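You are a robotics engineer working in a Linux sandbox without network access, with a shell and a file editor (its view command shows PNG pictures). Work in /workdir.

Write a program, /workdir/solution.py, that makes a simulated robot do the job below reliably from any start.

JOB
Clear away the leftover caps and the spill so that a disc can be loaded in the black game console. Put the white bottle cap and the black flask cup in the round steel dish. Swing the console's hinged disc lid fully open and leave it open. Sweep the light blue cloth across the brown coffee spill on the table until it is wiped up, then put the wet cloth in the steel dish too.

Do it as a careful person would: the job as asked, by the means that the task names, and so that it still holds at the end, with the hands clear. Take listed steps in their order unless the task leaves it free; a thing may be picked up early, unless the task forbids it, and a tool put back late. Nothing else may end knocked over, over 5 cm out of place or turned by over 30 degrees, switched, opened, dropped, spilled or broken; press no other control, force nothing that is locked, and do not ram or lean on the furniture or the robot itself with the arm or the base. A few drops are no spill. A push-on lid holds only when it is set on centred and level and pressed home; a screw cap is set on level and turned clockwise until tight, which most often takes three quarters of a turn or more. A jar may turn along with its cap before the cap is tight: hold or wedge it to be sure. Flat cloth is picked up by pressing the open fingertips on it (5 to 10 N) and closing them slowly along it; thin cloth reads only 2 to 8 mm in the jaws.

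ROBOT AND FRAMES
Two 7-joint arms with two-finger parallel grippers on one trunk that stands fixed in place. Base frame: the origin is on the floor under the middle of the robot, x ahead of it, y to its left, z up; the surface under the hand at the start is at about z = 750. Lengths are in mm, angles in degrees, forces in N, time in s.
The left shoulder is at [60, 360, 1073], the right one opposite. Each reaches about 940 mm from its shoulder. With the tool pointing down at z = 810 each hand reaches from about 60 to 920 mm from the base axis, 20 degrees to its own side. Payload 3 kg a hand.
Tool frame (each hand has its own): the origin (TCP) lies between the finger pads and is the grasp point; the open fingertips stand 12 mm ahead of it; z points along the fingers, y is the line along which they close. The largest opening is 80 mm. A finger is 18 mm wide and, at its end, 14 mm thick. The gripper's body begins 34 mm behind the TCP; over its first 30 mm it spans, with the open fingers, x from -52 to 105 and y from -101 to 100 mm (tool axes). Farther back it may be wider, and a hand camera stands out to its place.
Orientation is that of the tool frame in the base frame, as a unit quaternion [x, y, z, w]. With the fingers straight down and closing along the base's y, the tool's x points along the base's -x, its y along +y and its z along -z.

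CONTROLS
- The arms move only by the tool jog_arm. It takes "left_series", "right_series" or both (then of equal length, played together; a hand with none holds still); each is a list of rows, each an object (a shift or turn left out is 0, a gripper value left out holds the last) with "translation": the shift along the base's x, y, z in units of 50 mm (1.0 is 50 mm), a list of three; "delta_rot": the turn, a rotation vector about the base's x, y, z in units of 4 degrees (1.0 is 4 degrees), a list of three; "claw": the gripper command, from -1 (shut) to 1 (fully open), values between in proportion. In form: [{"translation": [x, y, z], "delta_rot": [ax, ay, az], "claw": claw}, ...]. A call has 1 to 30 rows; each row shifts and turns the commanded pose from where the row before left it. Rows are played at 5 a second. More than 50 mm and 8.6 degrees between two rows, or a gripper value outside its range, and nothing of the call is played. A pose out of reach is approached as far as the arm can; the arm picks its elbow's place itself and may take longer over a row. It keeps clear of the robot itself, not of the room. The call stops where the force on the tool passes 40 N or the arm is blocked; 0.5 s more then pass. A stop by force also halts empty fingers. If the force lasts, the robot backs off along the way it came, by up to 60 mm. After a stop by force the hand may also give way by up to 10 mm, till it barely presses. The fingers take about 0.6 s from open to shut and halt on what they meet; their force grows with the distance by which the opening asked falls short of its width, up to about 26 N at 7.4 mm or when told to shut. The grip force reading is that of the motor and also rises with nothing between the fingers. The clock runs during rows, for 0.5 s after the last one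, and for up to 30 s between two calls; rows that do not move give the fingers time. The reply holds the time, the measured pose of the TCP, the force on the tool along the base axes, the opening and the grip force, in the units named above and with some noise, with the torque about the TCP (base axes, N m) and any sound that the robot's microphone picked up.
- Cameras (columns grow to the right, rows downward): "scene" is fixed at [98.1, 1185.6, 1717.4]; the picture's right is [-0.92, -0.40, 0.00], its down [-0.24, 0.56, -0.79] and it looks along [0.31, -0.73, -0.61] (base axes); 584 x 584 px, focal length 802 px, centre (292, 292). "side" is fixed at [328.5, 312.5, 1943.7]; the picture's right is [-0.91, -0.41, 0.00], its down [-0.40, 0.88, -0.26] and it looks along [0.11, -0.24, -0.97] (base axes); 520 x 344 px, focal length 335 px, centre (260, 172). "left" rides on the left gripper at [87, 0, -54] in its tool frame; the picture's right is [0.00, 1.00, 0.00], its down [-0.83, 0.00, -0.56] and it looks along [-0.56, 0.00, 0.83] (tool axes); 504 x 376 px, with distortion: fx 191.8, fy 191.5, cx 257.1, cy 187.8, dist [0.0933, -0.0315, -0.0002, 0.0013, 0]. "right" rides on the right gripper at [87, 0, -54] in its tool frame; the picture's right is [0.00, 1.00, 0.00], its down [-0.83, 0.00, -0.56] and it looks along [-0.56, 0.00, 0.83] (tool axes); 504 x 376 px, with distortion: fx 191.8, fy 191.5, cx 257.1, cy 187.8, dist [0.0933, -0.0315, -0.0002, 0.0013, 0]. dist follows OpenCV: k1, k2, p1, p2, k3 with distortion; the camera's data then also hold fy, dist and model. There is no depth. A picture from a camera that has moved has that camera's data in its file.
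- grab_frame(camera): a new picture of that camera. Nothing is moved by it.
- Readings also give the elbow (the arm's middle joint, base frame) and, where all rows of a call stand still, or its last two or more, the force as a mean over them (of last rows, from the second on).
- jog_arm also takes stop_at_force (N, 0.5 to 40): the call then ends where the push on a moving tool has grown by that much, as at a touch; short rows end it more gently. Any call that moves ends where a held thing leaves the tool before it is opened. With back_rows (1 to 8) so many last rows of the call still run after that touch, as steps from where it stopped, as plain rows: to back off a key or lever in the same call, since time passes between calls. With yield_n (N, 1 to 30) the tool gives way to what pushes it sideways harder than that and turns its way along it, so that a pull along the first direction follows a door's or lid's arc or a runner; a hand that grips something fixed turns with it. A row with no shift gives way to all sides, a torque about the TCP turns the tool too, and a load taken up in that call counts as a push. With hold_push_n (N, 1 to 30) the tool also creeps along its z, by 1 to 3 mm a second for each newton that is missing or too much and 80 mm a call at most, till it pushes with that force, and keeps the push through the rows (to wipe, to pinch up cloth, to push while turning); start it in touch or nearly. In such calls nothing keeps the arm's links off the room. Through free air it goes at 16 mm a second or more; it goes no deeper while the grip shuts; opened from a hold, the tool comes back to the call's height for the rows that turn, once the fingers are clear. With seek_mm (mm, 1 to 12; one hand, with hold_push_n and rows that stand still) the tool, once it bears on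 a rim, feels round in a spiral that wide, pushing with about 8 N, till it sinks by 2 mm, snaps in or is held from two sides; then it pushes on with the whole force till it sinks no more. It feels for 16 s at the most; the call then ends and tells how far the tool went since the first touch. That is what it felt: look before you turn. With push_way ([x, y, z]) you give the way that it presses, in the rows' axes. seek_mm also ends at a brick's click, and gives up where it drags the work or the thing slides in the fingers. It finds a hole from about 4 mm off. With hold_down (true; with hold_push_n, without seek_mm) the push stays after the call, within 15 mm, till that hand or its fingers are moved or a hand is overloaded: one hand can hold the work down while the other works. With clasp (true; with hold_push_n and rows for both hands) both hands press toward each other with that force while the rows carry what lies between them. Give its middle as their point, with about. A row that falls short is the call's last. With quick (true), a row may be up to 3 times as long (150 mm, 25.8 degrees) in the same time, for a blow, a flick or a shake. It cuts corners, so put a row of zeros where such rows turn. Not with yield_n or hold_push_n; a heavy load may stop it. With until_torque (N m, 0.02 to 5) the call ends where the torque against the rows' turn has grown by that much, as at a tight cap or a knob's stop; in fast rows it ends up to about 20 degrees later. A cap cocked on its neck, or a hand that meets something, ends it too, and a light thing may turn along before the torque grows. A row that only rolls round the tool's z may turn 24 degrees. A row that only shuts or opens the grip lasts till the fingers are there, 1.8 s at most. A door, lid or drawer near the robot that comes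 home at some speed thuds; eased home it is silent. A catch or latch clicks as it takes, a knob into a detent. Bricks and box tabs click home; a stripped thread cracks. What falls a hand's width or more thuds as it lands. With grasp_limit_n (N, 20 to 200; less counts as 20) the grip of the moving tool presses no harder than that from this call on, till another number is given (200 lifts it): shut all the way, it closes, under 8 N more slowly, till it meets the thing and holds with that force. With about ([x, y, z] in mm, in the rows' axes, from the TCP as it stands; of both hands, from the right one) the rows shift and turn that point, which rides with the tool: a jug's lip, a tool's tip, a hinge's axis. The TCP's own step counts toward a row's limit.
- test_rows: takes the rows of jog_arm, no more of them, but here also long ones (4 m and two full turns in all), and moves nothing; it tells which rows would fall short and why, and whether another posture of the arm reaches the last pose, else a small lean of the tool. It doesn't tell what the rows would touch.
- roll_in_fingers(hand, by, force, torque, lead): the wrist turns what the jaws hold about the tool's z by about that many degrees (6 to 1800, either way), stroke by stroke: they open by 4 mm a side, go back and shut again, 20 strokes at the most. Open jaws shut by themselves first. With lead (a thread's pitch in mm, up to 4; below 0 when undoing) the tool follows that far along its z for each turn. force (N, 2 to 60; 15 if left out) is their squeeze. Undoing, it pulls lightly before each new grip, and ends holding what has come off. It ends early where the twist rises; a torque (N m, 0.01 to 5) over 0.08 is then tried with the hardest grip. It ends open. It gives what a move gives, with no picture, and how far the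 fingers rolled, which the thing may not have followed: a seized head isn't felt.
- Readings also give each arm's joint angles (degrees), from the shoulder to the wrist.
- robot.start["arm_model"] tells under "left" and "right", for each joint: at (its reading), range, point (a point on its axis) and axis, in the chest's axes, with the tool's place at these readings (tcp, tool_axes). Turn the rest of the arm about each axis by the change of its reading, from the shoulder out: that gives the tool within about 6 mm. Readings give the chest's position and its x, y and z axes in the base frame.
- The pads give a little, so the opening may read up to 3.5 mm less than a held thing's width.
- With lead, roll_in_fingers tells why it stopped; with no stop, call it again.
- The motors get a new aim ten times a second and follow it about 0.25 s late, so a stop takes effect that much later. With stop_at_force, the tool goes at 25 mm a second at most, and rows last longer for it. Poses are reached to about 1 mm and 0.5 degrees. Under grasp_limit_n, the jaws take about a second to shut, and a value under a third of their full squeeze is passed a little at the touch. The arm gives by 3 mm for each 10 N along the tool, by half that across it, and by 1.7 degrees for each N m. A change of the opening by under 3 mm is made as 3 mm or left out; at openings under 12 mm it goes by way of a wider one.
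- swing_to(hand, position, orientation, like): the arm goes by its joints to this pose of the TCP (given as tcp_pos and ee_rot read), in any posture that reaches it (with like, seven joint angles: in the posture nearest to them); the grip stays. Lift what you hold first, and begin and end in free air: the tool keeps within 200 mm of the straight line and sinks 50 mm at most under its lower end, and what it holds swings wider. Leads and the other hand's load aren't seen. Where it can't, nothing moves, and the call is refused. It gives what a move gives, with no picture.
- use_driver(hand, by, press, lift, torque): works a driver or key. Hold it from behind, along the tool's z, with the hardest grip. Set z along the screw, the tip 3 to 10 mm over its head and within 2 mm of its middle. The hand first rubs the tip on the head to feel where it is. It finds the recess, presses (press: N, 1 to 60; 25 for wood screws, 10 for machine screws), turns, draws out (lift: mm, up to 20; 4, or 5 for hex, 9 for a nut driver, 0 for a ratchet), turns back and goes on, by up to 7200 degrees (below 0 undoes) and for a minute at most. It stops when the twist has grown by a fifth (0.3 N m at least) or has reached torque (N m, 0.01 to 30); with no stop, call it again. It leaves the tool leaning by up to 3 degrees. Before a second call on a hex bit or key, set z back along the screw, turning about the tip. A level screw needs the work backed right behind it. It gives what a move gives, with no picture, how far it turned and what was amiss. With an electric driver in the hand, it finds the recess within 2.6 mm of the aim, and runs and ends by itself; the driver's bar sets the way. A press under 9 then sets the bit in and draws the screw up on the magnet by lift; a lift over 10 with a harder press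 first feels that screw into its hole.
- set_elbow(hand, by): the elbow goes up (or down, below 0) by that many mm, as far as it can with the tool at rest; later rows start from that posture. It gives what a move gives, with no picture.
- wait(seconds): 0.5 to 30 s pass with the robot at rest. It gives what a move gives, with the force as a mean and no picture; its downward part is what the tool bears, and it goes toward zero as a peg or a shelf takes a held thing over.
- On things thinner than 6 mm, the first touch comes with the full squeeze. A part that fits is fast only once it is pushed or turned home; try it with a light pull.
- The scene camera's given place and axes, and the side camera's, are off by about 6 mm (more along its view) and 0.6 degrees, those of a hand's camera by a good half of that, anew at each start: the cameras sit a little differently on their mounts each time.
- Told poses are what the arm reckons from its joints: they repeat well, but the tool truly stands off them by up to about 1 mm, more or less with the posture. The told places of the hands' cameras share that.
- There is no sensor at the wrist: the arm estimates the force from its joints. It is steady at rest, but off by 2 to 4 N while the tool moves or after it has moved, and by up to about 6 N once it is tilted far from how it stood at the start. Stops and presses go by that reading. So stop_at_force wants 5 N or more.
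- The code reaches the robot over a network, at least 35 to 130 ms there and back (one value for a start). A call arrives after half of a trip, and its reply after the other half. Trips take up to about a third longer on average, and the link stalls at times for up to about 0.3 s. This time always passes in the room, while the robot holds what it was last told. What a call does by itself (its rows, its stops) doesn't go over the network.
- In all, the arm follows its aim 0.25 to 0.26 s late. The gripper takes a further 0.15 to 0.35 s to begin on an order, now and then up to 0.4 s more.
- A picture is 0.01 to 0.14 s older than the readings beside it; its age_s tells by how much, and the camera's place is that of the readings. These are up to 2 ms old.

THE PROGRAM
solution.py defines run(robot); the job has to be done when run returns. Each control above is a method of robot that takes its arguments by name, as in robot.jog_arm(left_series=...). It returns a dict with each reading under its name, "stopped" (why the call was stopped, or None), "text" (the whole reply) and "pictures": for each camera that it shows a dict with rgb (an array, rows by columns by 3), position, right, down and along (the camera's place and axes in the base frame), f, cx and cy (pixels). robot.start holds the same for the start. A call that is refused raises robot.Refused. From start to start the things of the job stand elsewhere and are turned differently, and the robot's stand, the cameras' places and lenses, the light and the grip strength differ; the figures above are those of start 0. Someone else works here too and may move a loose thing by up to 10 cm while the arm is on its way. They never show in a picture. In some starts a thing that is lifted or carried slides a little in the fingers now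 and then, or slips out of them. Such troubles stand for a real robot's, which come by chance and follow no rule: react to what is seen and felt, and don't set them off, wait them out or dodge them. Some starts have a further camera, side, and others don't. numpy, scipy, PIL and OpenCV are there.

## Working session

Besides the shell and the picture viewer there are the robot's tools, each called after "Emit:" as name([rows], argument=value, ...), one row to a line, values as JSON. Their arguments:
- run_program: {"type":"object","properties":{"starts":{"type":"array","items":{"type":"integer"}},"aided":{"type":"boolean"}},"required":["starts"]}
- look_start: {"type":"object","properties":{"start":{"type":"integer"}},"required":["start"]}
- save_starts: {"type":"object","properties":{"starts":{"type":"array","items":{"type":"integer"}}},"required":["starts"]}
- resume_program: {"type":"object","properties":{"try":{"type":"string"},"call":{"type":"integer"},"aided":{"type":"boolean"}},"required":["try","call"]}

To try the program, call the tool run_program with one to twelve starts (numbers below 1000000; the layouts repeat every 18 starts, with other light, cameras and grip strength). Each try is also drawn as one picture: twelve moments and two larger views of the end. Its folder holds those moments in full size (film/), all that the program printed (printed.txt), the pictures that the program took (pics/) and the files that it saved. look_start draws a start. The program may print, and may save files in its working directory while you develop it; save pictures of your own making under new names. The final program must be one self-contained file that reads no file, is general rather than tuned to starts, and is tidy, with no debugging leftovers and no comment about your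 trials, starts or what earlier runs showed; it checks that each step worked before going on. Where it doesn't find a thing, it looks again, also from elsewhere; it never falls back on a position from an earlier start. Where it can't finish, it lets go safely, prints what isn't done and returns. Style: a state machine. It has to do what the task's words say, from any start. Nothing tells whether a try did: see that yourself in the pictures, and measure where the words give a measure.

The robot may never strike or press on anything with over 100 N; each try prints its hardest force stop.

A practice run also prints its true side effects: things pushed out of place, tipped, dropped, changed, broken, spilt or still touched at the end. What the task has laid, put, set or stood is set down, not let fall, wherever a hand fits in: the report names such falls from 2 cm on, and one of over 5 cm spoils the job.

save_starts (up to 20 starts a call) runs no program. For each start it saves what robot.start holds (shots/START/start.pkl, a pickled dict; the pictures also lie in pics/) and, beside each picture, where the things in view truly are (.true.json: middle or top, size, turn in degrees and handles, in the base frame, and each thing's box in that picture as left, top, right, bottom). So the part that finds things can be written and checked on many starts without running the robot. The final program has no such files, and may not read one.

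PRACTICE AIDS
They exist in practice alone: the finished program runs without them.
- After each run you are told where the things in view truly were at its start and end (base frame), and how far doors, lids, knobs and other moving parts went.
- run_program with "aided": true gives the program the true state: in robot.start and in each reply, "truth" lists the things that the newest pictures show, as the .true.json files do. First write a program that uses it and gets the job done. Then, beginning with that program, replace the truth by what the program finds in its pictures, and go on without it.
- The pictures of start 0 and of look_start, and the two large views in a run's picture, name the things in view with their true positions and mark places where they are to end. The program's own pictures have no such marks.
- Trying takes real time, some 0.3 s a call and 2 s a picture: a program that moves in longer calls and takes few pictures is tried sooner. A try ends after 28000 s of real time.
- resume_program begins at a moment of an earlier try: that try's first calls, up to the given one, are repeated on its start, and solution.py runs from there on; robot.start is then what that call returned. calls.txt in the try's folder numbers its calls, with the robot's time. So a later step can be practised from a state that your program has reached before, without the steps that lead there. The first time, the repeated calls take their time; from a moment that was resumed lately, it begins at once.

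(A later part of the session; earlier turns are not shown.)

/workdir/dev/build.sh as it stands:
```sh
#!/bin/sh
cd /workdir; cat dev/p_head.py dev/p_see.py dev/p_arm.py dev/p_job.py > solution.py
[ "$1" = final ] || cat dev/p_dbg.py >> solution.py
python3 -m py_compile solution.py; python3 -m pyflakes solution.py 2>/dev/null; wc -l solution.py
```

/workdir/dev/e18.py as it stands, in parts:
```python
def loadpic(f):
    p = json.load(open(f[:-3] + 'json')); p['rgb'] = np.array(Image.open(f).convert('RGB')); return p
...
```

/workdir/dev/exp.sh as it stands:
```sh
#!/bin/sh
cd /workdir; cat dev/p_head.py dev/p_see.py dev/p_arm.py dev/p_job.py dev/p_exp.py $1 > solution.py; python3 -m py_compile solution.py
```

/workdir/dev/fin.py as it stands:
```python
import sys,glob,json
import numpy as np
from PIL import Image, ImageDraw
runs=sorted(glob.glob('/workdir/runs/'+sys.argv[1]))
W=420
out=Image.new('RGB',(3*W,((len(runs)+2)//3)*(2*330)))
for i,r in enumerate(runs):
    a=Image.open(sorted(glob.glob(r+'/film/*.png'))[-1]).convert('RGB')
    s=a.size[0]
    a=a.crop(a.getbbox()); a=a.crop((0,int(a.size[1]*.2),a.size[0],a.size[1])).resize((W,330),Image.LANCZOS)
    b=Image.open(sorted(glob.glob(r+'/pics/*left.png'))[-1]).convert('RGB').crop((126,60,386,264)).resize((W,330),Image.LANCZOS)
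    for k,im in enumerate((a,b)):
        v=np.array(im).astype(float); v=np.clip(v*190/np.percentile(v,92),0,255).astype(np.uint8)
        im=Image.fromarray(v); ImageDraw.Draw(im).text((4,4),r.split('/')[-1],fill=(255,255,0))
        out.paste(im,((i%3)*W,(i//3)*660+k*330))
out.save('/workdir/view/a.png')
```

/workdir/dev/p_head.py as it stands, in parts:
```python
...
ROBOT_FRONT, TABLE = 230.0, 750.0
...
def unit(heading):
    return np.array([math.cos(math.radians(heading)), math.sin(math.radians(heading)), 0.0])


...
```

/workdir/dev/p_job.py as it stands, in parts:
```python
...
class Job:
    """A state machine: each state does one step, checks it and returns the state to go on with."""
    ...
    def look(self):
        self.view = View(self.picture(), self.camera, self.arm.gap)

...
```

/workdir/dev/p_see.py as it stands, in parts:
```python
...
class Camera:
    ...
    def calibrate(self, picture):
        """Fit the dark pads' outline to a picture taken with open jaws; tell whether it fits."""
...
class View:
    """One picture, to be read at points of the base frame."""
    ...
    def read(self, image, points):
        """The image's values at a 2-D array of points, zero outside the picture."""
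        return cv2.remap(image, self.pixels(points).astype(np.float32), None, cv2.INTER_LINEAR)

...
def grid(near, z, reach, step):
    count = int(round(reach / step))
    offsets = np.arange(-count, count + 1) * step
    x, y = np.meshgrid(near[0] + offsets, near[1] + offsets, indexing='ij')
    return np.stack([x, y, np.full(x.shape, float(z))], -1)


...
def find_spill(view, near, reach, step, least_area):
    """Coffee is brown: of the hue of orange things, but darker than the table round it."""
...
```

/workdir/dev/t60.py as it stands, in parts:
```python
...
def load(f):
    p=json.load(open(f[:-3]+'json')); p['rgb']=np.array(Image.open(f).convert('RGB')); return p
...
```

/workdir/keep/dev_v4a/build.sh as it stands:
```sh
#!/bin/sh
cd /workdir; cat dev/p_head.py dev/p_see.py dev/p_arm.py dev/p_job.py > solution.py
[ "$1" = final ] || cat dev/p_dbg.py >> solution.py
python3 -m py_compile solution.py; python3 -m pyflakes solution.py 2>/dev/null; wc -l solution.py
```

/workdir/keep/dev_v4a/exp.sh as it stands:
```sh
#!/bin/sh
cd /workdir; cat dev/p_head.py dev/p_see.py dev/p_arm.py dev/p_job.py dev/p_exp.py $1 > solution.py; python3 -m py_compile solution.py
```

```bash
cd /workdir && cat > dev/e20.py <<'EOF'

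def tint(job, spot, label):
    job.look(); v = job.view
    inner = v.read(v.rgb, grid(spot, TABLE, 8, 1)).reshape(-1, 3).mean(0)
    ring = np.array([spot + 42 * unit(a) for a in range(0, 360, 3)])
    outer = v.read(v.rgb, ring[None]).reshape(-1, 3).mean(0)
    print(label, (inner / outer).round(3))
def run(robot):
    job = Job(robot); job.camera.calibrate(loadpic('/workdir/runs/089_start176/pics/004_left.png'))
    job.arm.first_joints = [-11.7, -17.8, -1.8, 121.2, -0.6, 76.6, -13.3]
    before = View(loadpic('/workdir/runs/089_start176/pics/084_left.png'), job.camera, 80)
    spot = find_spill(before, np.array([400., 230, 750]), 150, 1.5, 300).centre; print(spot.round())
    job.places = {'dish': np.array([307., 17, 750]), 'spill': spot, 'cloth': np.array([350., 428, 753])}
    job.free_side = -54
    for i in range(5):
        tint(job, spot, f'wait {8 * i}'); robot.wait(seconds=8)
EOF
dev/exp.sh dev/e20.py
```

```text
(no output)
```

Emit:
resume_program(try="089_start176", call=79)

```text
start 176: the program crashed; ended at 152 s after 0 calls; force stops 0; side effects: none; picture: runs/091_start176/film.png
truly, at the start (base frame, mm): bottle cap middle [750.0, 170.0, 819.0], turned -90.0 degrees; steel parts dish middle [308.0, 16.0, 771.0], turned -79.0 degrees; flask cup middle [820.0, 220.0, 844.0], turned -90.0 degrees; disc lid middle [796.0, 203.0, 809.0], turned to -0.0 degrees (shut 0.0, open 100.0); microfibre cloth middle [350.0, 428.0, 753.0], its own corners [[254.0, 511.0, 754.0], [266.0, 333.0, 753.0], [445.0, 345.0, 755.0], [434.0, 524.0, 753.0]], 100% lying open; right thumb stick middle [557.0, 641.0, 791.0], turned to 0.0 degrees (shut 0.0, open 20.0); video lead middle [662.0, 402.0, 754.0]; console video plug middle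 [565.0, 247.0, 755.0], turned -140.0 degrees; right stick dome middle [557.0, 641.0, 778.0], turned to -0.0 degrees (shut 0.0, open 20.0); number four button middle [532.0, 656.0, 779.0], slid to -0.0 (shut 0.0, open 2.0)
truly, at the end (base frame, mm): bottle cap middle [347.0, 23.0, 773.0], turned -96.0 degrees; steel parts dish middle [307.0, 17.0, 771.0], turned -79.0 degrees; flask cup middle [293.0, 37.0, 797.0], turned -140.0 degrees; disc lid middle [890.0, 203.0, 890.0], turned to 100.0 degrees (shut 0.0, open 100.0); microfibre cloth middle [347.0, 430.0, 754.0], its own corners [[254.0, 515.0, 754.0], [265.0, 336.0, 753.0], [423.0, 343.0, 754.0], [434.0, 521.0, 753.0]], 97% lying open; torch button middle [495.0, 120.0, 770.0], slid to -0.0 (shut 0.0, open 2.0); pocket torch middle [495.0, 135.0, 760.0], turned -90.0 degrees; console video plug middle [565.0, 247.0, 755.0], turned -140.0 degrees; cotton bud middle [520.0, -8.0, 752.0], turned 17.0 degrees; console power plug middle [657.0, 52.0, 779.0], turned -90.0 degrees; hook pick middle [545.0, -55.0, 758.0], turned 1.0 degrees; console power button middle [722.0, 66.0, 807.0], slid to -0.0 (shut 0.0, open 2.0); flowered mug middle [559.0, -620.0, 802.0], turned -131.0 degrees; video lead middle [662.0, 402.0, 754.0]; console power cord middle [692.0, -4.0, 763.0]; game console middle [780.0, 150.0, 778.0], turned -90.0 degrees
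truly, parts that move: disc lid turns from 0 (shut) to 100 (open) degrees: -0 at the start, -0 to 100 on the way, 100 at the end; right thumb stick turns from 0 (shut) to 20 (open) degrees: 0 at the start, 0 to 0 on the way, 0 at the end; right stick dome turns from 0 (shut) to 20 (open) degrees: -0 at the start, -0 to -0 on the way, -0 at the end; number four button slides from 0 (shut) to 2 (open) mm: -0 at the start, -0 to -0 on the way, -0 at the end; torch button slides from 0 (shut) to 2 (open) mm: -0 at the start, -0 to -0 on the way, -0 at the end; console power button slides from 0 (shut) to 2 (open) mm: -0 at the start, -0 to -0 on the way, -0 at the end; power strip switch turns from -12 (shut) to 12 (open) degrees: 12 at the start, 12 to 12 on the way, 12 at the end; number three button slides from 0 (shut) to 2 (open) mm: -0 at the start, -0 to -0 on the way, -0 at the end
Traceback (most recent call last):
  File "solution.py", line 1166, in run
    job = Job(robot); job.camera.calibrate(loadpic('/workdir/runs/089_start176/pics/004_left.png'))
                                           ^^^^^^^
NameError: name 'loadpic' is not defined
```

```bash
cd /workdir && dev/build.sh final && cmp solution.py keep/solution_v7_final.py && echo restored
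```

```text
1117 solution.py
restored
```

```bash
cd /workdir && cat > dev/e20h.py <<'EOF'

def loadpic(f):
    p = json.load(open(f[:-3] + 'json')); p['rgb'] = np.array(Image.open(f).convert('RGB')); return p
EOF
cat dev/e20h.py dev/e20.py > dev/e20b.py && dev/exp.sh dev/e20b.py
```

```text
(no output)
```

Emit:
resume_program(try="089_start176", call=79)

```text
start 176: the program ran to its end; ended at 196 s after 10 calls; force stops 0; side effects: none; picture: runs/092_start176/film.png
truly, at the start (base frame, mm): bottle cap middle [750.0, 170.0, 819.0], turned -90.0 degrees; steel parts dish middle [308.0, 16.0, 771.0], turned -79.0 degrees; flask cup middle [820.0, 220.0, 844.0], turned -90.0 degrees; disc lid middle [796.0, 203.0, 809.0], turned to -0.0 degrees (shut 0.0, open 100.0); microfibre cloth middle [350.0, 428.0, 753.0], its own corners [[254.0, 511.0, 754.0], [266.0, 333.0, 753.0], [445.0, 345.0, 755.0], [434.0, 524.0, 753.0]], 100% lying open; right thumb stick middle [557.0, 641.0, 791.0], turned to 0.0 degrees (shut 0.0, open 20.0); video lead middle [662.0, 402.0, 754.0]; console video plug middle [565.0, 247.0, 755.0], turned -140.0 degrees; right stick dome middle [557.0, 641.0, 778.0], turned to -0.0 degrees (shut 0.0, open 20.0); number four button middle [532.0, 656.0, 779.0], slid to -0.0 (shut 0.0, open 2.0)
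truly, at the end (base frame, mm): bottle cap middle [347.0, 23.0, 773.0], turned -96.0 degrees; steel parts dish middle [307.0, 17.0, 771.0], turned -79.0 degrees; flask cup middle [293.0, 37.0, 797.0], turned -140.0 degrees; disc lid middle [890.0, 203.0, 890.0], turned to 100.0 degrees (shut 0.0, open 100.0); microfibre cloth middle [347.0, 430.0, 754.0], its own corners [[254.0, 515.0, 754.0], [265.0, 336.0, 753.0], [423.0, 343.0, 754.0], [434.0, 521.0, 753.0]], 97% lying open; torch button middle [495.0, 120.0, 770.0], slid to -0.0 (shut 0.0, open 2.0); pocket torch middle [495.0, 135.0, 760.0], turned -90.0 degrees; console video plug middle [565.0, 247.0, 755.0], turned -140.0 degrees; cotton bud middle [520.0, -8.0, 752.0], turned 17.0 degrees; console power plug middle [657.0, 52.0, 779.0], turned -90.0 degrees; hook pick middle [545.0, -55.0, 758.0], turned 1.0 degrees; console power button middle [722.0, 66.0, 807.0], slid to -0.0 (shut 0.0, open 2.0); flowered mug middle [559.0, -620.0, 802.0], turned -131.0 degrees; video lead middle [662.0, 402.0, 754.0]; console power cord middle [692.0, -4.0, 763.0]; game console middle [780.0, 150.0, 778.0], turned -90.0 degrees
truly, parts that move: disc lid turns from 0 (shut) to 100 (open) degrees: -0 at the start, -0 to 100 on the way, 100 at the end; right thumb stick turns from 0 (shut) to 20 (open) degrees: 0 at the start, 0 to 0 on the way, 0 at the end; right stick dome turns from 0 (shut) to 20 (open) degrees: -0 at the start, -0 to -0 on the way, -0 at the end; number four button slides from 0 (shut) to 2 (open) mm: -0 at the start, -0 to -0 on the way, -0 at the end; disc spindle turns from 0 (shut) to 360 (open) degrees: 0 at the start, 0 to 0 on the way, 0 at the end; torch button slides from 0 (shut) to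 2 (open) mm: -0 at the start, -0 to -0 on the way, -0 at the end; console power button slides from 0 (shut) to 2 (open) mm: -0 at the start, -0 to -0 on the way, -0 at the end
[407. 231. 750.]
wait 0 [0.979 0.965 0.935]
wait 8 [1.    0.992 0.983]
wait 16 [1.    0.995 0.986]
wait 24 [1.009 1.011 1.011]
wait 32 [1.008 1.01  1.008]
```

```bash
cd /workdir && dev/build.sh final && cmp solution.py keep/solution_v7_final.py && echo restored
```

```text
1117 solution.py
restored
```

Emit:
run_program(starts=[183,184,185,186,187,188])

```text
start 183: the program ran to its end; ended at 222 s after 110 calls; force stops 0; side effects: none; picture: runs/093_start183/film.png
truly, at the start (base frame, mm): bottle cap middle [750.0, 170.0, 819.0], turned -90.0 degrees; steel parts dish middle [323.0, 59.0, 771.0], turned -123.0 degrees; flask cup middle [820.0, 220.0, 844.0], turned -90.0 degrees; disc lid middle [796.0, 203.0, 809.0], turned to -0.0 degrees (shut 0.0, open 100.0); microfibre cloth middle [350.0, 428.0, 753.0], its own corners [[254.0, 511.0, 754.0], [266.0, 333.0, 753.0], [445.0, 345.0, 755.0], [434.0, 524.0, 753.0]], 100% lying open; hook pick middle [545.0, -55.0, 758.0], turned 1.0 degrees; cotton bud middle [520.0, -8.0, 752.0], turned 17.0 degrees; wooden toothpick middle [515.0, -102.0, 751.0], turned 13.0 degrees; torch button middle [495.0, 120.0, 770.0], slid to -0.0 (shut 0.0, open 2.0); monitor screen middle [890.0, 570.0, 988.0], turned to -0.0 degrees (shut -3.0, open 12.0); small glass dish middle [575.0, -145.0, 767.0], turned -90.0 degrees; video lead middle [662.0, 401.0, 754.0]; right thumb stick middle [557.0, 641.0, 791.0], turned to 0.0 degrees (shut 0.0, open 20.0); console power plug middle [657.0, 52.0, 779.0], turned -90.0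 degrees; alcohol bottle middle [511.0, -301.0, 846.0], turned -71.0 degrees; pocket torch middle [495.0, 135.0, 760.0], turned -90.0 degrees
truly, at the end (base frame, mm): bottle cap middle [352.0, 78.0, 773.0], turned -86.0 degrees; steel parts dish middle [320.0, 63.0, 771.0], turned -120.0 degrees; flask cup middle [300.0, 76.0, 797.0], turned -132.0 degrees; disc lid middle [890.0, 203.0, 890.0], turned to 100.0 degrees (shut 0.0, open 100.0); microfibre cloth middle [351.0, 53.0, 792.0], its own corners [[340.0, 22.0, 766.0], [319.0, 99.0, 833.0], [306.0, 0.0, 784.0], [376.0, 10.0, 810.0]], 23% lying open; flowered mug middle [559.0, -620.0, 802.0], turned -132.0 degrees; alcohol bottle middle [511.0, -301.0, 846.0], turned -71.0 degrees; torch button middle [495.0, 120.0, 770.0], slid to -0.0 (shut 0.0, open 2.0); pocket torch middle [495.0, 135.0, 760.0], turned -90.0 degrees; console video plug middle [565.0, 247.0, 755.0], turned -140.0 degrees
truly, parts that move: disc lid turns from 0 (shut) to 100 (open) degrees: -0 at the start, -0 to 100 on the way, 100 at the end; torch button slides from 0 (shut) to 2 (open) mm: -0 at the start, -0 to -0 on the way, -0 at the end; monitor screen turns from -3 (shut) to 12 (open) degrees: -0 at the start, -0 to -0 on the way, -0 at the end; right thumb stick turns from 0 (shut) to 20 (open) degrees: 0 at the start, 0 to 0 on the way, 0 at the end; right stick dome turns from 0 (shut) to 20 (open) degrees: 0 at the start, 0 to 0 on the way, 0 at the end; number four button slides from 0 (shut) to 2 (open) mm: -0 at the start, -0 to -0 on the way, -0 at the end; console power button slides from 0 (shut) to 2 (open) mm: -0 at the start, -0 to -0 on the way, -0 at the end; power strip switch turns from -12 (shut) to 12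 (open) degrees: 12 at the start, 12 to 12 on the way, 12 at the end
All done.

start 184: the program ran to its end; ended at 238 s after 124 calls; force stops 0; side effects: none; picture: runs/093_start184/film.png
truly, at the start (base frame, mm): bottle cap middle [750.0, 120.0, 819.0], turned -90.0 degrees; steel parts dish middle [290.0, -217.0, 771.0], turned 156.0 degrees; flask cup middle [820.0, 170.0, 844.0], turned -90.0 degrees; disc lid middle [796.0, 153.0, 809.0], turned to -0.0 degrees (shut 0.0, open 100.0); microfibre cloth middle [350.0, 378.0, 753.0], its own corners [[254.0, 461.0, 754.0], [266.0, 283.0, 753.0], [445.0, 295.0, 755.0], [434.0, 474.0, 753.0]], 100% lying open; hook pick middle [545.0, -105.0, 758.0], turned 1.0 degrees; console video plug middle [565.0, 197.0, 755.0], turned -140.0 degrees; cotton bud middle [520.0, -58.0, 752.0], turned 17.0 degrees; right thumb stick middle [557.0, 591.0, 791.0], turned to 0.0 degrees (shut 0.0, open 20.0); alcohol bottle middle [582.0, -292.0, 846.0], turned -156.0 degrees; pocket torch middle [495.0, 85.0, 760.0], turned -90.0 degrees; console power plug middle [657.0, 2.0, 779.0], turned -90.0 degrees; wooden toothpick middle [515.0, -152.0, 751.0], turned 13.0 degrees; video lead middle [662.0, 351.0, 754.0]; right stick dome middle [557.0, 591.0, 778.0], turned to -0.0 degrees (shut 0.0, open 20.0)
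truly, at the end (base frame, mm): bottle cap middle [335.0, -219.0, 773.0], turned -105.0 degrees; steel parts dish middle [290.0, -216.0, 771.0], turned 157.0 degrees; flask cup middle [281.0, -193.0, 797.0], turned -150.0 degrees; disc lid middle [890.0, 153.0, 890.0], turned to 100.0 degrees (shut 0.0, open 100.0); microfibre cloth middle [286.0, -255.0, 789.0], its own corners [[306.0, -229.0, 767.0], [220.0, -269.0, 781.0], [322.0, -245.0, 767.0], [363.0, -265.0, 804.0]], 24% lying open; flowered mug middle [559.0, -670.0, 802.0], turned -132.0 degrees; torch button middle [495.0, 70.0, 770.0], slid to -0.0 (shut 0.0, open 2.0); pocket torch middle [495.0, 85.0, 760.0], turned -90.0 degrees; console video plug middle [565.0, 197.0, 755.0], turned -140.0 degrees; alcohol bottle middle [582.0, -292.0, 846.0], turned -156.0 degrees
truly, parts that move: disc lid turns from 0 (shut) to 100 (open) degrees: -0 at the start, -0 to 100 on the way, 100 at the end; right thumb stick turns from 0 (shut) to 20 (open) degrees: 0 at the start, 0 to 0 on the way, 0 at the end; right stick dome turns from 0 (shut) to 20 (open) degrees: -0 at the start, -0 to -0 on the way, -0 at the end; console power button slides from 0 (shut) to 2 (open) mm: -0 at the start, -0 to -0 on the way, -0 at the end; torch button slides from 0 (shut) to 2 (open) mm: -0 at the start, -0 to -0 on the way, -0 at the end; power strip switch turns from -12 (shut) to 12 (open) degrees: 12 at the start, 12 to 12 on the way, 12 at the end; blue case lid turns from 0 (shut) to 178 (open) degrees: -0 at the start, -0 to -0 on the way, -0 at the end; monitor power button slides from 0 (shut) to 2 (open) mm: -0 at the start, -0 to -0 on the way, -0 at the end
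fold_cloth: there is no room for the hand at the cloth
All done.

start 185: the program ran to its end; ended at 217 s after 110 calls; force stops 0; side effects: none; picture: runs/093_start185/film.png
truly, at the start (base frame, mm): bottle cap middle [750.0, 170.0, 819.0], turned -90.0 degrees; steel parts dish middle [296.0, 84.0, 771.0], turned 89.0 degrees; flask cup middle [820.0, 220.0, 844.0], turned -90.0 degrees; disc lid middle [796.0, 203.0, 809.0], turned to -0.0 degrees (shut 0.0, open 100.0); microfibre cloth middle [350.0, 428.0, 753.0], its own corners [[254.0, 511.0, 754.0], [266.0, 333.0, 753.0], [445.0, 345.0, 755.0], [434.0, 524.0, 753.0]], 100% lying open; console power button middle [722.0, 66.0, 807.0], slid to -0.0 (shut 0.0, open 2.0); console power plug middle [657.0, 52.0, 779.0], turned -90.0 degrees; torch button middle [495.0, 120.0, 770.0], slid to -0.0 (shut 0.0, open 2.0); cotton bud middle [520.0, -8.0, 752.0], turned 17.0 degrees; hook pick middle [545.0, -55.0, 758.0], turned 1.0 degrees; pocket torch middle [495.0, 135.0, 760.0], turned -90.0 degrees; wooden toothpick middle [515.0, -102.0, 751.0], turned 13.0 degrees; console power cord middle [692.0, -4.0, 763.0]; small glass dish middle [575.0, -145.0, 767.0], turned -90.0 degrees; alcohol bottle middle [595.0, -267.0, 846.0], turned -156.0 degrees; power strip switch middle [772.0, -75.0, 783.0], turned to 12.0 degrees (shut -12.0, open 12.0)
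truly, at the end (base frame, mm): bottle cap middle [331.0, 109.0, 773.0], turned -96.0 degrees; steel parts dish middle [291.0, 91.0, 771.0], turned 91.0 degrees; flask cup middle [272.0, 106.0, 797.0], turned -130.0 degrees; disc lid middle [889.0, 203.0, 890.0], turned to 100.0 degrees (shut 0.0, open 100.0); microfibre cloth middle [312.0, 69.0, 794.0], its own corners [[345.0, 73.0, 767.0], [264.0, 68.0, 789.0], [344.0, 65.0, 767.0], [368.0, 79.0, 793.0]], 23% lying open; flowered mug middle [559.0, -620.0, 802.0], turned -132.0 degrees; torch button middle [495.0, 120.0, 770.0], slid to -0.0 (shut 0.0, open 2.0); pocket torch middle [495.0, 135.0, 760.0], turned -90.0 degrees; console video plug middle [565.0, 247.0, 755.0], turned -140.0 degrees; alcohol bottle middle [595.0, -267.0, 846.0], turned -156.0 degrees
truly, parts that move: disc lid turns from 0 (shut) to 100 (open) degrees: -0 at the start, -0 to 100 on the way, 100 at the end; console power button slides from 0 (shut) to 2 (open) mm: -0 at the start, -0 to -0 on the way, -0 at the end; torch button slides from 0 (shut) to 2 (open) mm: -0 at the start, -0 to -0 on the way, -0 at the end; power strip switch turns from -12 (shut) to 12 (open) degrees: 12 at the start, 12 to 12 on the way, 12 at the end; monitor power button slides from 0 (shut) to 2 (open) mm: -0 at the start, -0 to -0 on the way, -0 at the end; disc spindle turns from 0 (shut) to 360 (open) degrees: -0 at the start, -0 to -0 on the way, -0 at the end; right thumb stick turns from 0 (shut) to 20 (open) degrees: 0 at the start, 0 to 0 on the way, 0 at the end; number four button slides from 0 (shut) to 2 (open) mm: -0 at the start, -0 to -0 on the way, -0 at the end
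All done.

start 186: the program ran to its end; ended at 216 s after 106 calls; force stops 0; side effects: none; picture: runs/093_start186/film.png
truly, at the start (base frame, mm): bottle cap middle [800.0, 220.0, 819.0], turned -90.0 degrees; steel parts dish middle [369.0, 34.0, 771.0], turned 51.0 degrees; flask cup middle [870.0, 270.0, 844.0], turned -90.0 degrees; disc lid middle [846.0, 253.0, 809.0], turned to -0.0 degrees (shut 0.0, open 100.0); microfibre cloth middle [400.0, 478.0, 753.0], its own corners [[304.0, 561.0, 754.0], [316.0, 383.0, 753.0], [495.0, 395.0, 755.0], [484.0, 574.0, 753.0]], 100% lying open; alcohol bottle middle [637.0, -196.0, 846.0], turned -110.0 degrees; hook pick middle [595.0, -5.0, 758.0], turned 1.0 degrees; small glass dish middle [625.0, -95.0, 767.0], turned -90.0 degrees; wooden toothpick middle [565.0, -52.0, 751.0], turned 13.0 degrees; cotton bud middle [570.0, 42.0, 752.0], turned 17.0 degrees
truly, at the end (base frame, mm): bottle cap middle [400.0, 67.0, 773.0], turned -94.0 degrees; steel parts dish middle [361.0, 41.0, 771.0], turned 52.0 degrees; flask cup middle [343.0, 59.0, 797.0], turned -126.0 degrees; disc lid middle [940.0, 253.0, 890.0], turned to 100.0 degrees (shut 0.0, open 100.0); microfibre cloth middle [391.0, 31.0, 793.0], its own corners [[383.0, 13.0, 767.0], [354.0, 32.0, 842.0], [403.0, 0.0, 769.0], [434.0, -8.0, 791.0]], 22% lying open; flowered mug middle [609.0, -570.0, 802.0], turned -132.0 degrees; torch button middle [545.0, 170.0, 770.0], slid to -0.0 (shut 0.0, open 2.0); pocket torch middle [545.0, 185.0, 760.0], turned -90.0 degrees; console video plug middle [615.0, 297.0, 755.0], turned -140.0 degrees; cotton bud middle [570.0, 42.0, 752.0], turned 17.0 degrees
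truly, parts that move: disc lid turns from 0 (shut) to 100 (open) degrees: -0 at the start, -0 to 100 on the way, 100 at the end; console power button slides from 0 (shut) to 2 (open) mm: -0 at the start, -0 to -0 on the way, -0 at the end; torch button slides from 0 (shut) to 2 (open) mm: -0 at the start, -0 to -0 on the way, -0 at the end; power strip switch turns from -12 (shut) to 12 (open) degrees: 12 at the start, 12 to 12 on the way, 12 at the end; monitor power button slides from 0 (shut) to 2 (open) mm: -0 at the start, -0 to -0 on the way, -0 at the end; disc spindle turns from 0 (shut) to 360 (open) degrees: 0 at the start, 0 to 0 on the way, 0 at the end; right thumb stick turns from 0 (shut) to 20 (open) degrees: 0 at the start, 0 to 0 on the way, 0 at the end; left thumb stick turns from 0 (shut) to 20 (open) degrees: 0 at the start, 0 to 0 on the way, 0 at the end
All done.

start 187: the program ran to its end; ended at 214 s after 110 calls; force stops 0; side effects: none; picture: runs/093_start187/film.png
truly, at the start (base frame, mm): bottle cap middle [750.0, 120.0, 819.0], turned -90.0 degrees; steel parts dish middle [323.0, -50.0, 771.0], turned -160.0 degrees; flask cup middle [820.0, 170.0, 844.0], turned -90.0 degrees; disc lid middle [796.0, 153.0, 809.0], turned to -0.0 degrees (shut 0.0, open 100.0); microfibre cloth middle [350.0, 378.0, 753.0], its own corners [[254.0, 461.0, 754.0], [266.0, 283.0, 753.0], [445.0, 295.0, 755.0], [434.0, 474.0, 753.0]], 100% lying open; alcohol bottle middle [497.0, -251.0, 846.0], turned -173.0 degrees; hook pick middle [545.0, -105.0, 758.0], turned 1.0 degrees; monitor screen middle [890.0, 520.0, 988.0], turned to -0.0 degrees (shut -3.0, open 12.0); cotton bud middle [520.0, -58.0, 752.0],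 turned 17.0 degrees; console power plug middle [657.0, 2.0, 779.0], turned -90.0 degrees; wooden toothpick middle [515.0, -152.0, 751.0], turned 13.0 degrees; torch button middle [495.0, 70.0, 770.0], slid to -0.0 (shut 0.0, open 2.0); small glass dish middle [575.0, -195.0, 767.0], turned -90.0 degrees; console power button middle [722.0, 16.0, 807.0], slid to -0.0 (shut 0.0, open 2.0); pocket torch middle [495.0, 85.0, 760.0], turned -90.0 degrees; right thumb stick middle [557.0, 591.0, 791.0], turned to 0.0 degrees (shut 0.0, open 20.0)
truly, at the end (base frame, mm): bottle cap middle [355.0, -9.0, 773.0], turned -106.0 degrees; steel parts dish middle [322.0, -42.0, 771.0], turned -158.0 degrees; flask cup middle [306.0, -22.0, 797.0], turned -133.0 degrees; disc lid middle [890.0, 153.0, 890.0], turned to 100.0 degrees (shut 0.0, open 100.0); microfibre cloth middle [338.0, -67.0, 793.0], its own corners [[373.0, -75.0, 770.0], [335.0, -47.0, 800.0], [363.0, -88.0, 774.0], [387.0, -55.0, 787.0]], 19% lying open; flowered mug middle [559.0, -670.0, 802.0], turned -131.0 degrees; torch button middle [495.0, 70.0, 770.0], slid to -0.0 (shut 0.0, open 2.0); console video plug middle [565.0, 197.0, 755.0], turned -140.0 degrees; pocket torch middle [495.0, 85.0, 760.0], turned -90.0 degrees; alcohol bottle middle [497.0, -251.0, 846.0], turned -173.0 degrees
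truly, parts that move: disc lid turns from 0 (shut) to 100 (open) degrees: -0 at the start, -0 to 100 on the way, 100 at the end; monitor screen turns from -3 (shut) to 12 (open) degrees: -0 at the start, -0 to -0 on the way, -0 at the end; torch button slides from 0 (shut) to 2 (open) mm: -0 at the start, -0 to -0 on the way, -0 at the end; console power button slides from 0 (shut) to 2 (open) mm: -0 at the start, -0 to -0 on the way, -0 at the end; right thumb stick turns from 0 (shut) to 20 (open) degrees: 0 at the start, 0 to 0 on the way, 0 at the end; right stick dome turns from 0 (shut) to 20 (open) degrees: 0 at the start, 0 to 0 on the way, 0 at the end; power strip switch turns from -12 (shut) to 12 (open) degrees: 12 at the start, 12 to 12 on the way, 12 at the end; monitor power button slides from 0 (shut) to 2 (open) mm: -0 at the start, -0 to -0 on the way, -0 at the end
All done.

start 188: the program ran to its end; ended at 218 s after 106 calls; force stops 0; side effects: none; picture: runs/093_start188/film.png
truly, at the start (base frame, mm): bottle cap middle [750.0, 170.0, 819.0], turned -90.0 degrees; steel parts dish middle [357.0, -162.0, 771.0], turned -171.0 degrees; flask cup middle [820.0, 220.0, 844.0], turned -90.0 degrees; disc lid middle [796.0, 203.0, 809.0], turned to -0.0 degrees (shut 0.0, open 100.0); microfibre cloth middle [350.0, 428.0, 753.0], its own corners [[254.0, 511.0, 754.0], [266.0, 333.0, 753.0], [445.0, 345.0, 755.0], [434.0, 524.0, 753.0]], 100% lying open; alcohol bottle middle [527.0, -238.0, 846.0], turned -38.0 degrees; hook pick middle [545.0, -55.0, 758.0], turned 1.0 degrees; small glass dish middle [575.0, -145.0, 767.0], turned -90.0 degrees; wooden toothpick middle [515.0, -102.0, 751.0], turned 13.0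 degrees; cotton bud middle [520.0, -8.0, 752.0], turned 17.0 degrees; console power plug middle [657.0, 52.0, 779.0], turned -90.0 degrees; console power button middle [722.0, 66.0, 807.0], slid to -0.0 (shut 0.0, open 2.0); torch button middle [495.0, 120.0, 770.0], slid to -0.0 (shut 0.0, open 2.0); console power cord middle [692.0, -4.0, 763.0]
truly, at the end (base frame, mm): bottle cap middle [401.0, -149.0, 773.0], turned -102.0 degrees; steel parts dish middle [356.0, -160.0, 771.0], turned -170.0 degrees; flask cup middle [344.0, -138.0, 797.0], turned -142.0 degrees; disc lid middle [890.0, 203.0, 890.0], turned to 100.0 degrees (shut 0.0, open 100.0); microfibre cloth middle [370.0, -187.0, 796.0], its own corners [[414.0, -168.0, 766.0], [335.0, -176.0, 794.0], [406.0, -198.0, 776.0], [421.0, -174.0, 788.0]], 21% lying open; flowered mug middle [559.0, -620.0, 802.0], turned -131.0 degrees; torch button middle [495.0, 120.0, 770.0], slid to -0.0 (shut 0.0, open 2.0); pocket torch middle [495.0, 135.0, 760.0], turned -90.0 degrees; console video plug middle [565.0, 247.0, 755.0], turned -140.0 degrees; alcohol bottle middle [527.0, -238.0, 846.0], turned -38.0 degrees
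truly, parts that move: disc lid turns from 0 (shut) to 100 (open) degrees: -0 at the start, -0 to 100 on the way, 100 at the end; console power button slides from 0 (shut) to 2 (open) mm: -0 at the start, -0 to -0 on the way, -0 at the end; torch button slides from 0 (shut) to 2 (open) mm: -0 at the start, -0 to -0 on the way, -0 at the end; blue case lid turns from 0 (shut) to 178 (open) degrees: -0 at the start, -0 to -0 on the way, -0 at the end; power strip switch turns from -12 (shut) to 12 (open) degrees: 12 at the start, 12 to 12 on the way, 12 at the end; monitor power button slides from 0 (shut) to 2 (open) mm: -0 at the start, -0 to -0 on the way, -0 at the end; disc spindle turns from 0 (shut) to 360 (open) degrees: 0 at the start, 0 to 0 on the way, 0 at the end; right thumb stick turns from 0 (shut) to 20 (open) degrees: 0 at the start, 0 to 0 on the way, 0 at the end
All done.
```

```bash
cd /workdir && python3 dev/fin.py '093*'; cat dev/p_head.py dev/p_arm.py
```

```text
"""Clear the caps off the game console, open its disc lid, wipe up the spill, put the cloth away.

The left hand does the work and finds everything with its own camera; the right hand is parked.
Lengths are in mm and angles in degrees, in the robot's base frame.
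"""
import contextlib
import itertools
import math
from collections import Counter, namedtuple

import cv2
import numpy as np
from scipy import ndimage
from scipy.optimize import minimize
from scipy.spatial.transform import Rotation

UP = np.array([0.0, 0.0, 1.0])
SHOULDER = np.array([60.0, 360.0, 0.0])
ROBOT_FRONT, TABLE = 230.0, 750.0
CRUISE = TABLE + 215    # at this height the fingers pass over everything on the table

# Shapes of the things.
CAP_RADIUS, CAP_HEIGHT = 15.0, 18.0
CUP_RADIUS, CUP_TOP_RADIUS, CUP_HEIGHT = 37.0, 33.0, 66.0
CAP, CUP = (CAP_RADIUS, CAP_RADIUS, CAP_HEIGHT), (CUP_RADIUS, CUP_TOP_RADIUS, CUP_HEIGHT)
DISH_RADIUS, DISH_RIM = 75.0, TABLE + 42
DISH_FLOOR_RADIUS, DISH_FLOOR = 58.0, TABLE + 14
CLOTH_TOP = TABLE + 4
CONSOLE_TOP, LID_TOP, TAB_TOP, HINGE_HEIGHT = TABLE + 56, TABLE + 61, TABLE + 66, TABLE + 60
TAB_TO_HINGE = 162.0
CONSOLE_TIERS = [((-45, 173), (-183, 81), CONSOLE_TOP),    # spans from the tab's middle, backward and leftward
                 ((5, 162), (-78, 78), LID_TOP),
                 ((-9, 9), (-25, 25), TAB_TOP)]

# Colours: hue from, hue to, least saturation.
TEAL, YELLOW, BLUE, BROWN = (160, 193, 0.18), (40, 75, 0.10), (192, 222, 0.16), (10, 38, 0.45)


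def unit(heading):
    return np.array([math.cos(math.radians(heading)), math.sin(math.radians(heading)), 0.0])


def bearing(vector):
    return math.degrees(math.atan2(vector[1], vector[0]))


def at(point, z):
    return np.array([point[0], point[1], z], float)


def apart(a, b):
    return math.hypot(a[0] - b[0], a[1] - b[1])


def aim(tilt=0.0, heading=0.0):
    """Tool orientation: fingers down, leaning by tilt toward heading, closing across it."""
    return Rotation.from_euler('yz', [180 - tilt, heading], degrees=True)


def lean_at(point):
    """The tilt that suits the arm: none near the shoulder, outward far from it."""
    return float(np.interp(apart(point, SHOULDER), (500, 660), (0, 15)))


# ---------------------------------------------------------------------------------------------
# Moving


class Trouble(Exception):
    """A step did not go as planned."""


class Arm:
    """One arm, moved along paths of (position, orientation) poses."""

    def __init__(self, robot, side):
        self.robot, self.side = robot, side
        self.note(robot.start)
        self.opening, self.first_joints = self.gap, self.joints

    def note(self, reply):
        self.pos = np.array(reply[self.side + '_tcp_pos'], float)
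        self.rot = Rotation.from_quat(reply[self.side + '_ee_rot'])
        self.gap = reply[self.side + '_finger_gap']
        self.joints = list(reply[self.side + '_joint angles'])

    @property
    def holding(self):
        return self.opening == 0 and self.gap > 1.5

    def rows(self, path, step, turn=8.0):
        rows, pos, rot = [], self.pos, self.rot
        for next_pos, next_rot in path:
            shift, spin = next_pos - pos, (next_rot * rot.inv()).as_rotvec(degrees=True)
            count = max(1, math.ceil(np.linalg.norm(shift) / step), math.ceil(np.linalg.norm(spin) / turn))
            rows += [{'translation': (shift / count / 50).tolist(), 'delta_rot': (spin / count / 4).tolist()}] * count
            pos, rot = next_pos, next_rot
        return rows

    def play(self, rows, **options):
        """Play rows; tell whether an awaited touch ended them."""
        for first in range(0, len(rows), 30):
            reply = self.robot.jog_arm(**{self.side + '_series': rows[first:first + 30]}, **options)
            self.note(reply)
            if reply['stopped']:
                if 'stop_at_force' in options and 'force' in reply['stopped']:
                    return True
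                raise Trouble(reply['stopped'])
        return False

    def follow(self, path, step=40.0, opening=None, **options):
        """Follow a path to its end or to an awaited touch; tell whether there was a touch."""
        rows = self.rows(path, step)
        if opening is not None:
            self.opening = opening
            rows[0] = dict(rows[0], claw=opening / 40 - 1)
        touched = self.play(rows, **options)
        if not touched and np.linalg.norm(self.pos - path[-1][0]) > 15:
            raise Trouble(f'the {self.side} hand did not get to {np.round(path[-1][0]).tolist()}')
        return touched

    def move(self, pos, rot=None, **options):
        return self.follow([(pos, self.rot if rot is None else rot)], **options)

    def rise(self, height, step=25.0):
        self.move(self.pos + height * UP, step=step)

    def travel(self, pos, rot, opening=80):
        """Take the hand over everything that stands on the table; empty jaws open on the way."""
        height = max(CRUISE, pos[2])
        path = [(at(self.pos, CRUISE), self.rot)] if self.pos[2] < CRUISE - 10 else []
        if apart(self.pos, pos) < 60 and self.pos[2] > LID_TOP + CUP_HEIGHT + 20:
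            height, path = pos[2], []
        self.follow(path + [(at(pos, height), rot), (pos, rot)], opening=None if self.holding else opening)

    def swing(self, pos, rot):
        """Go to a pose by the joints, in the posture nearest to the one that the arm began with."""
        self.note(self.robot.swing_to(hand=self.side, position=list(pos), orientation=rot.as_quat().tolist(),
                                      like=self.first_joints))

    def reaches(self, path):
        reply = self.robot.test_rows(**{self.side + '_series': self.rows(path, 400, 90)})
        return 'fall short' not in reply['text']

    def grip(self, opening):
        self.opening = opening
        self.play([{'claw': opening / 40 - 1}])

    def touch_down(self, lowest, expected):
        """Sink gently until the hand bears on something; an early touch has to be felt twice."""
        for _ in range(4):
            before = self.pos[2]
            if not self.move(at(self.pos, lowest), step=3, stop_at_force=5.5):
                return False
            if self.pos[2] < expected + 3 or before - self.pos[2] < 2:
                break
        return True

    def pinch(self):
        """Press the open fingertips on cloth and close them slowly along it."""
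        claws = np.linspace(self.opening / 40 - 1, -1, int(self.opening / 5) + 1)[1:]
        self.opening = 0
        self.play([{}] * 4 + [{'claw': claw} for claw in claws.tolist()] + [{}] * 3, hold_push_n=7)


def hand_outline(pos, rot, opening):
    """Points on the fingers and on the underside of the gripper and its camera."""
    jaw = opening / 2
    fingers = [(x, side * y, z) for x in (-9, 9) for side in (-1, 1)
               for y, z in ((jaw, 12), (jaw + 14, 12), (jaw, -12), (jaw + 24, -12))]
    body = itertools.product((-20, 0, 20), np.linspace(-101, 101, 15), [-34])
    boxes = itertools.product((-57, -45, -33, 72, 90, 108), np.linspace(-40, 40, 5), [-46])
    return pos + rot.apply(fingers + list(body) + list(boxes))


def room_beside_cup(cup, hand):
    x, y, z = (hand - cup).T
    return np.maximum(np.hypot(x, y) - CUP_RADIUS, z - CUP_HEIGHT).min()


def room_beside_dish(dish, hand, inside):
    """How far the hand stays off the dish's flared wall, from inside or from outside."""
    x, y, z = (hand - at(dish, 0)).T
    wall = np.interp(z, (DISH_FLOOR, DISH_RIM), (DISH_FLOOR_RADIUS + 4, DISH_RADIUS - 2))
    room = wall - np.hypot(x, y) if inside else np.hypot(x, y) - DISH_RADIUS - 2
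    return np.maximum(room, z - DISH_RIM).min()
```

View /workdir/view/a.png

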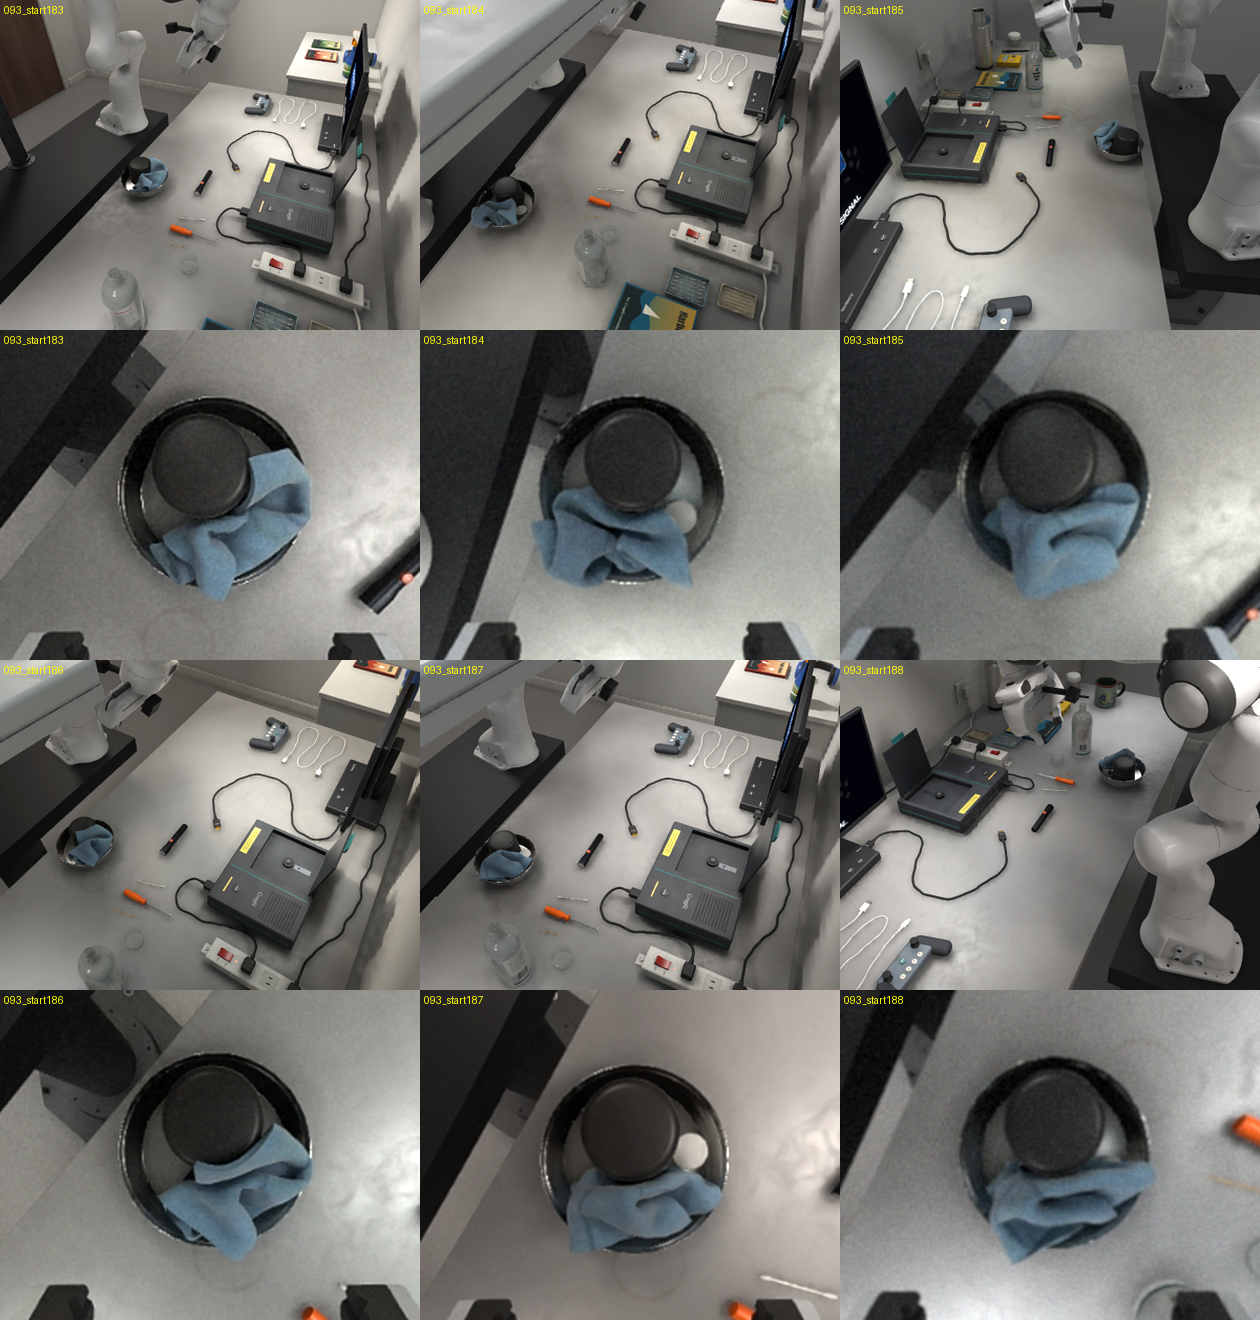

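```bash
cd /workdir && cmp solution.py runs/093_start188/solution.py && cmp solution.py runs/089_start171/solution.py && echo "same as tried"; grep -nE "open\(|pickle|truth|\.save|imwrite|imread|json|/workdir|time\.sleep" solution.py; echo "-- prints:"; grep -n "print(" solution.py; echo "-- trial words:"; grep -niE "(#|\"\"\").*(start [0-9]|trial|earlier run|debug|tuned)" solution.py; python3 -m pyflakes solution.py 2>&1 | head; echo "-- printed in the 18 tries:"; grep -v "All done" runs/089_*/printed.txt runs/090_*/printed.txt runs/093_*/printed.txt; grep -l "All done" runs/089_*/printed.txt runs/090_*/printed.txt runs/093_*/printed.txt | wc -l
```

```text
same as tried
-- prints:
544:                print(f'{state.__name__}: {trouble}')
549:        print('Not done: ' + '; '.join(self.todo) if self.todo else 'All done.')
-- trial words:
python3.13: No module named pyflakes
-- printed in the 18 tries:
runs/090_start182/printed.txt:put_cap: stopped in row 3 (left hand): the held thing left the tool; the commanded pose is now the measured one
runs/090_start182/printed.txt:take_corner: the cloth is not in the fingers
runs/093_start184/printed.txt:fold_cloth: there is no room for the hand at the cloth
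18
```

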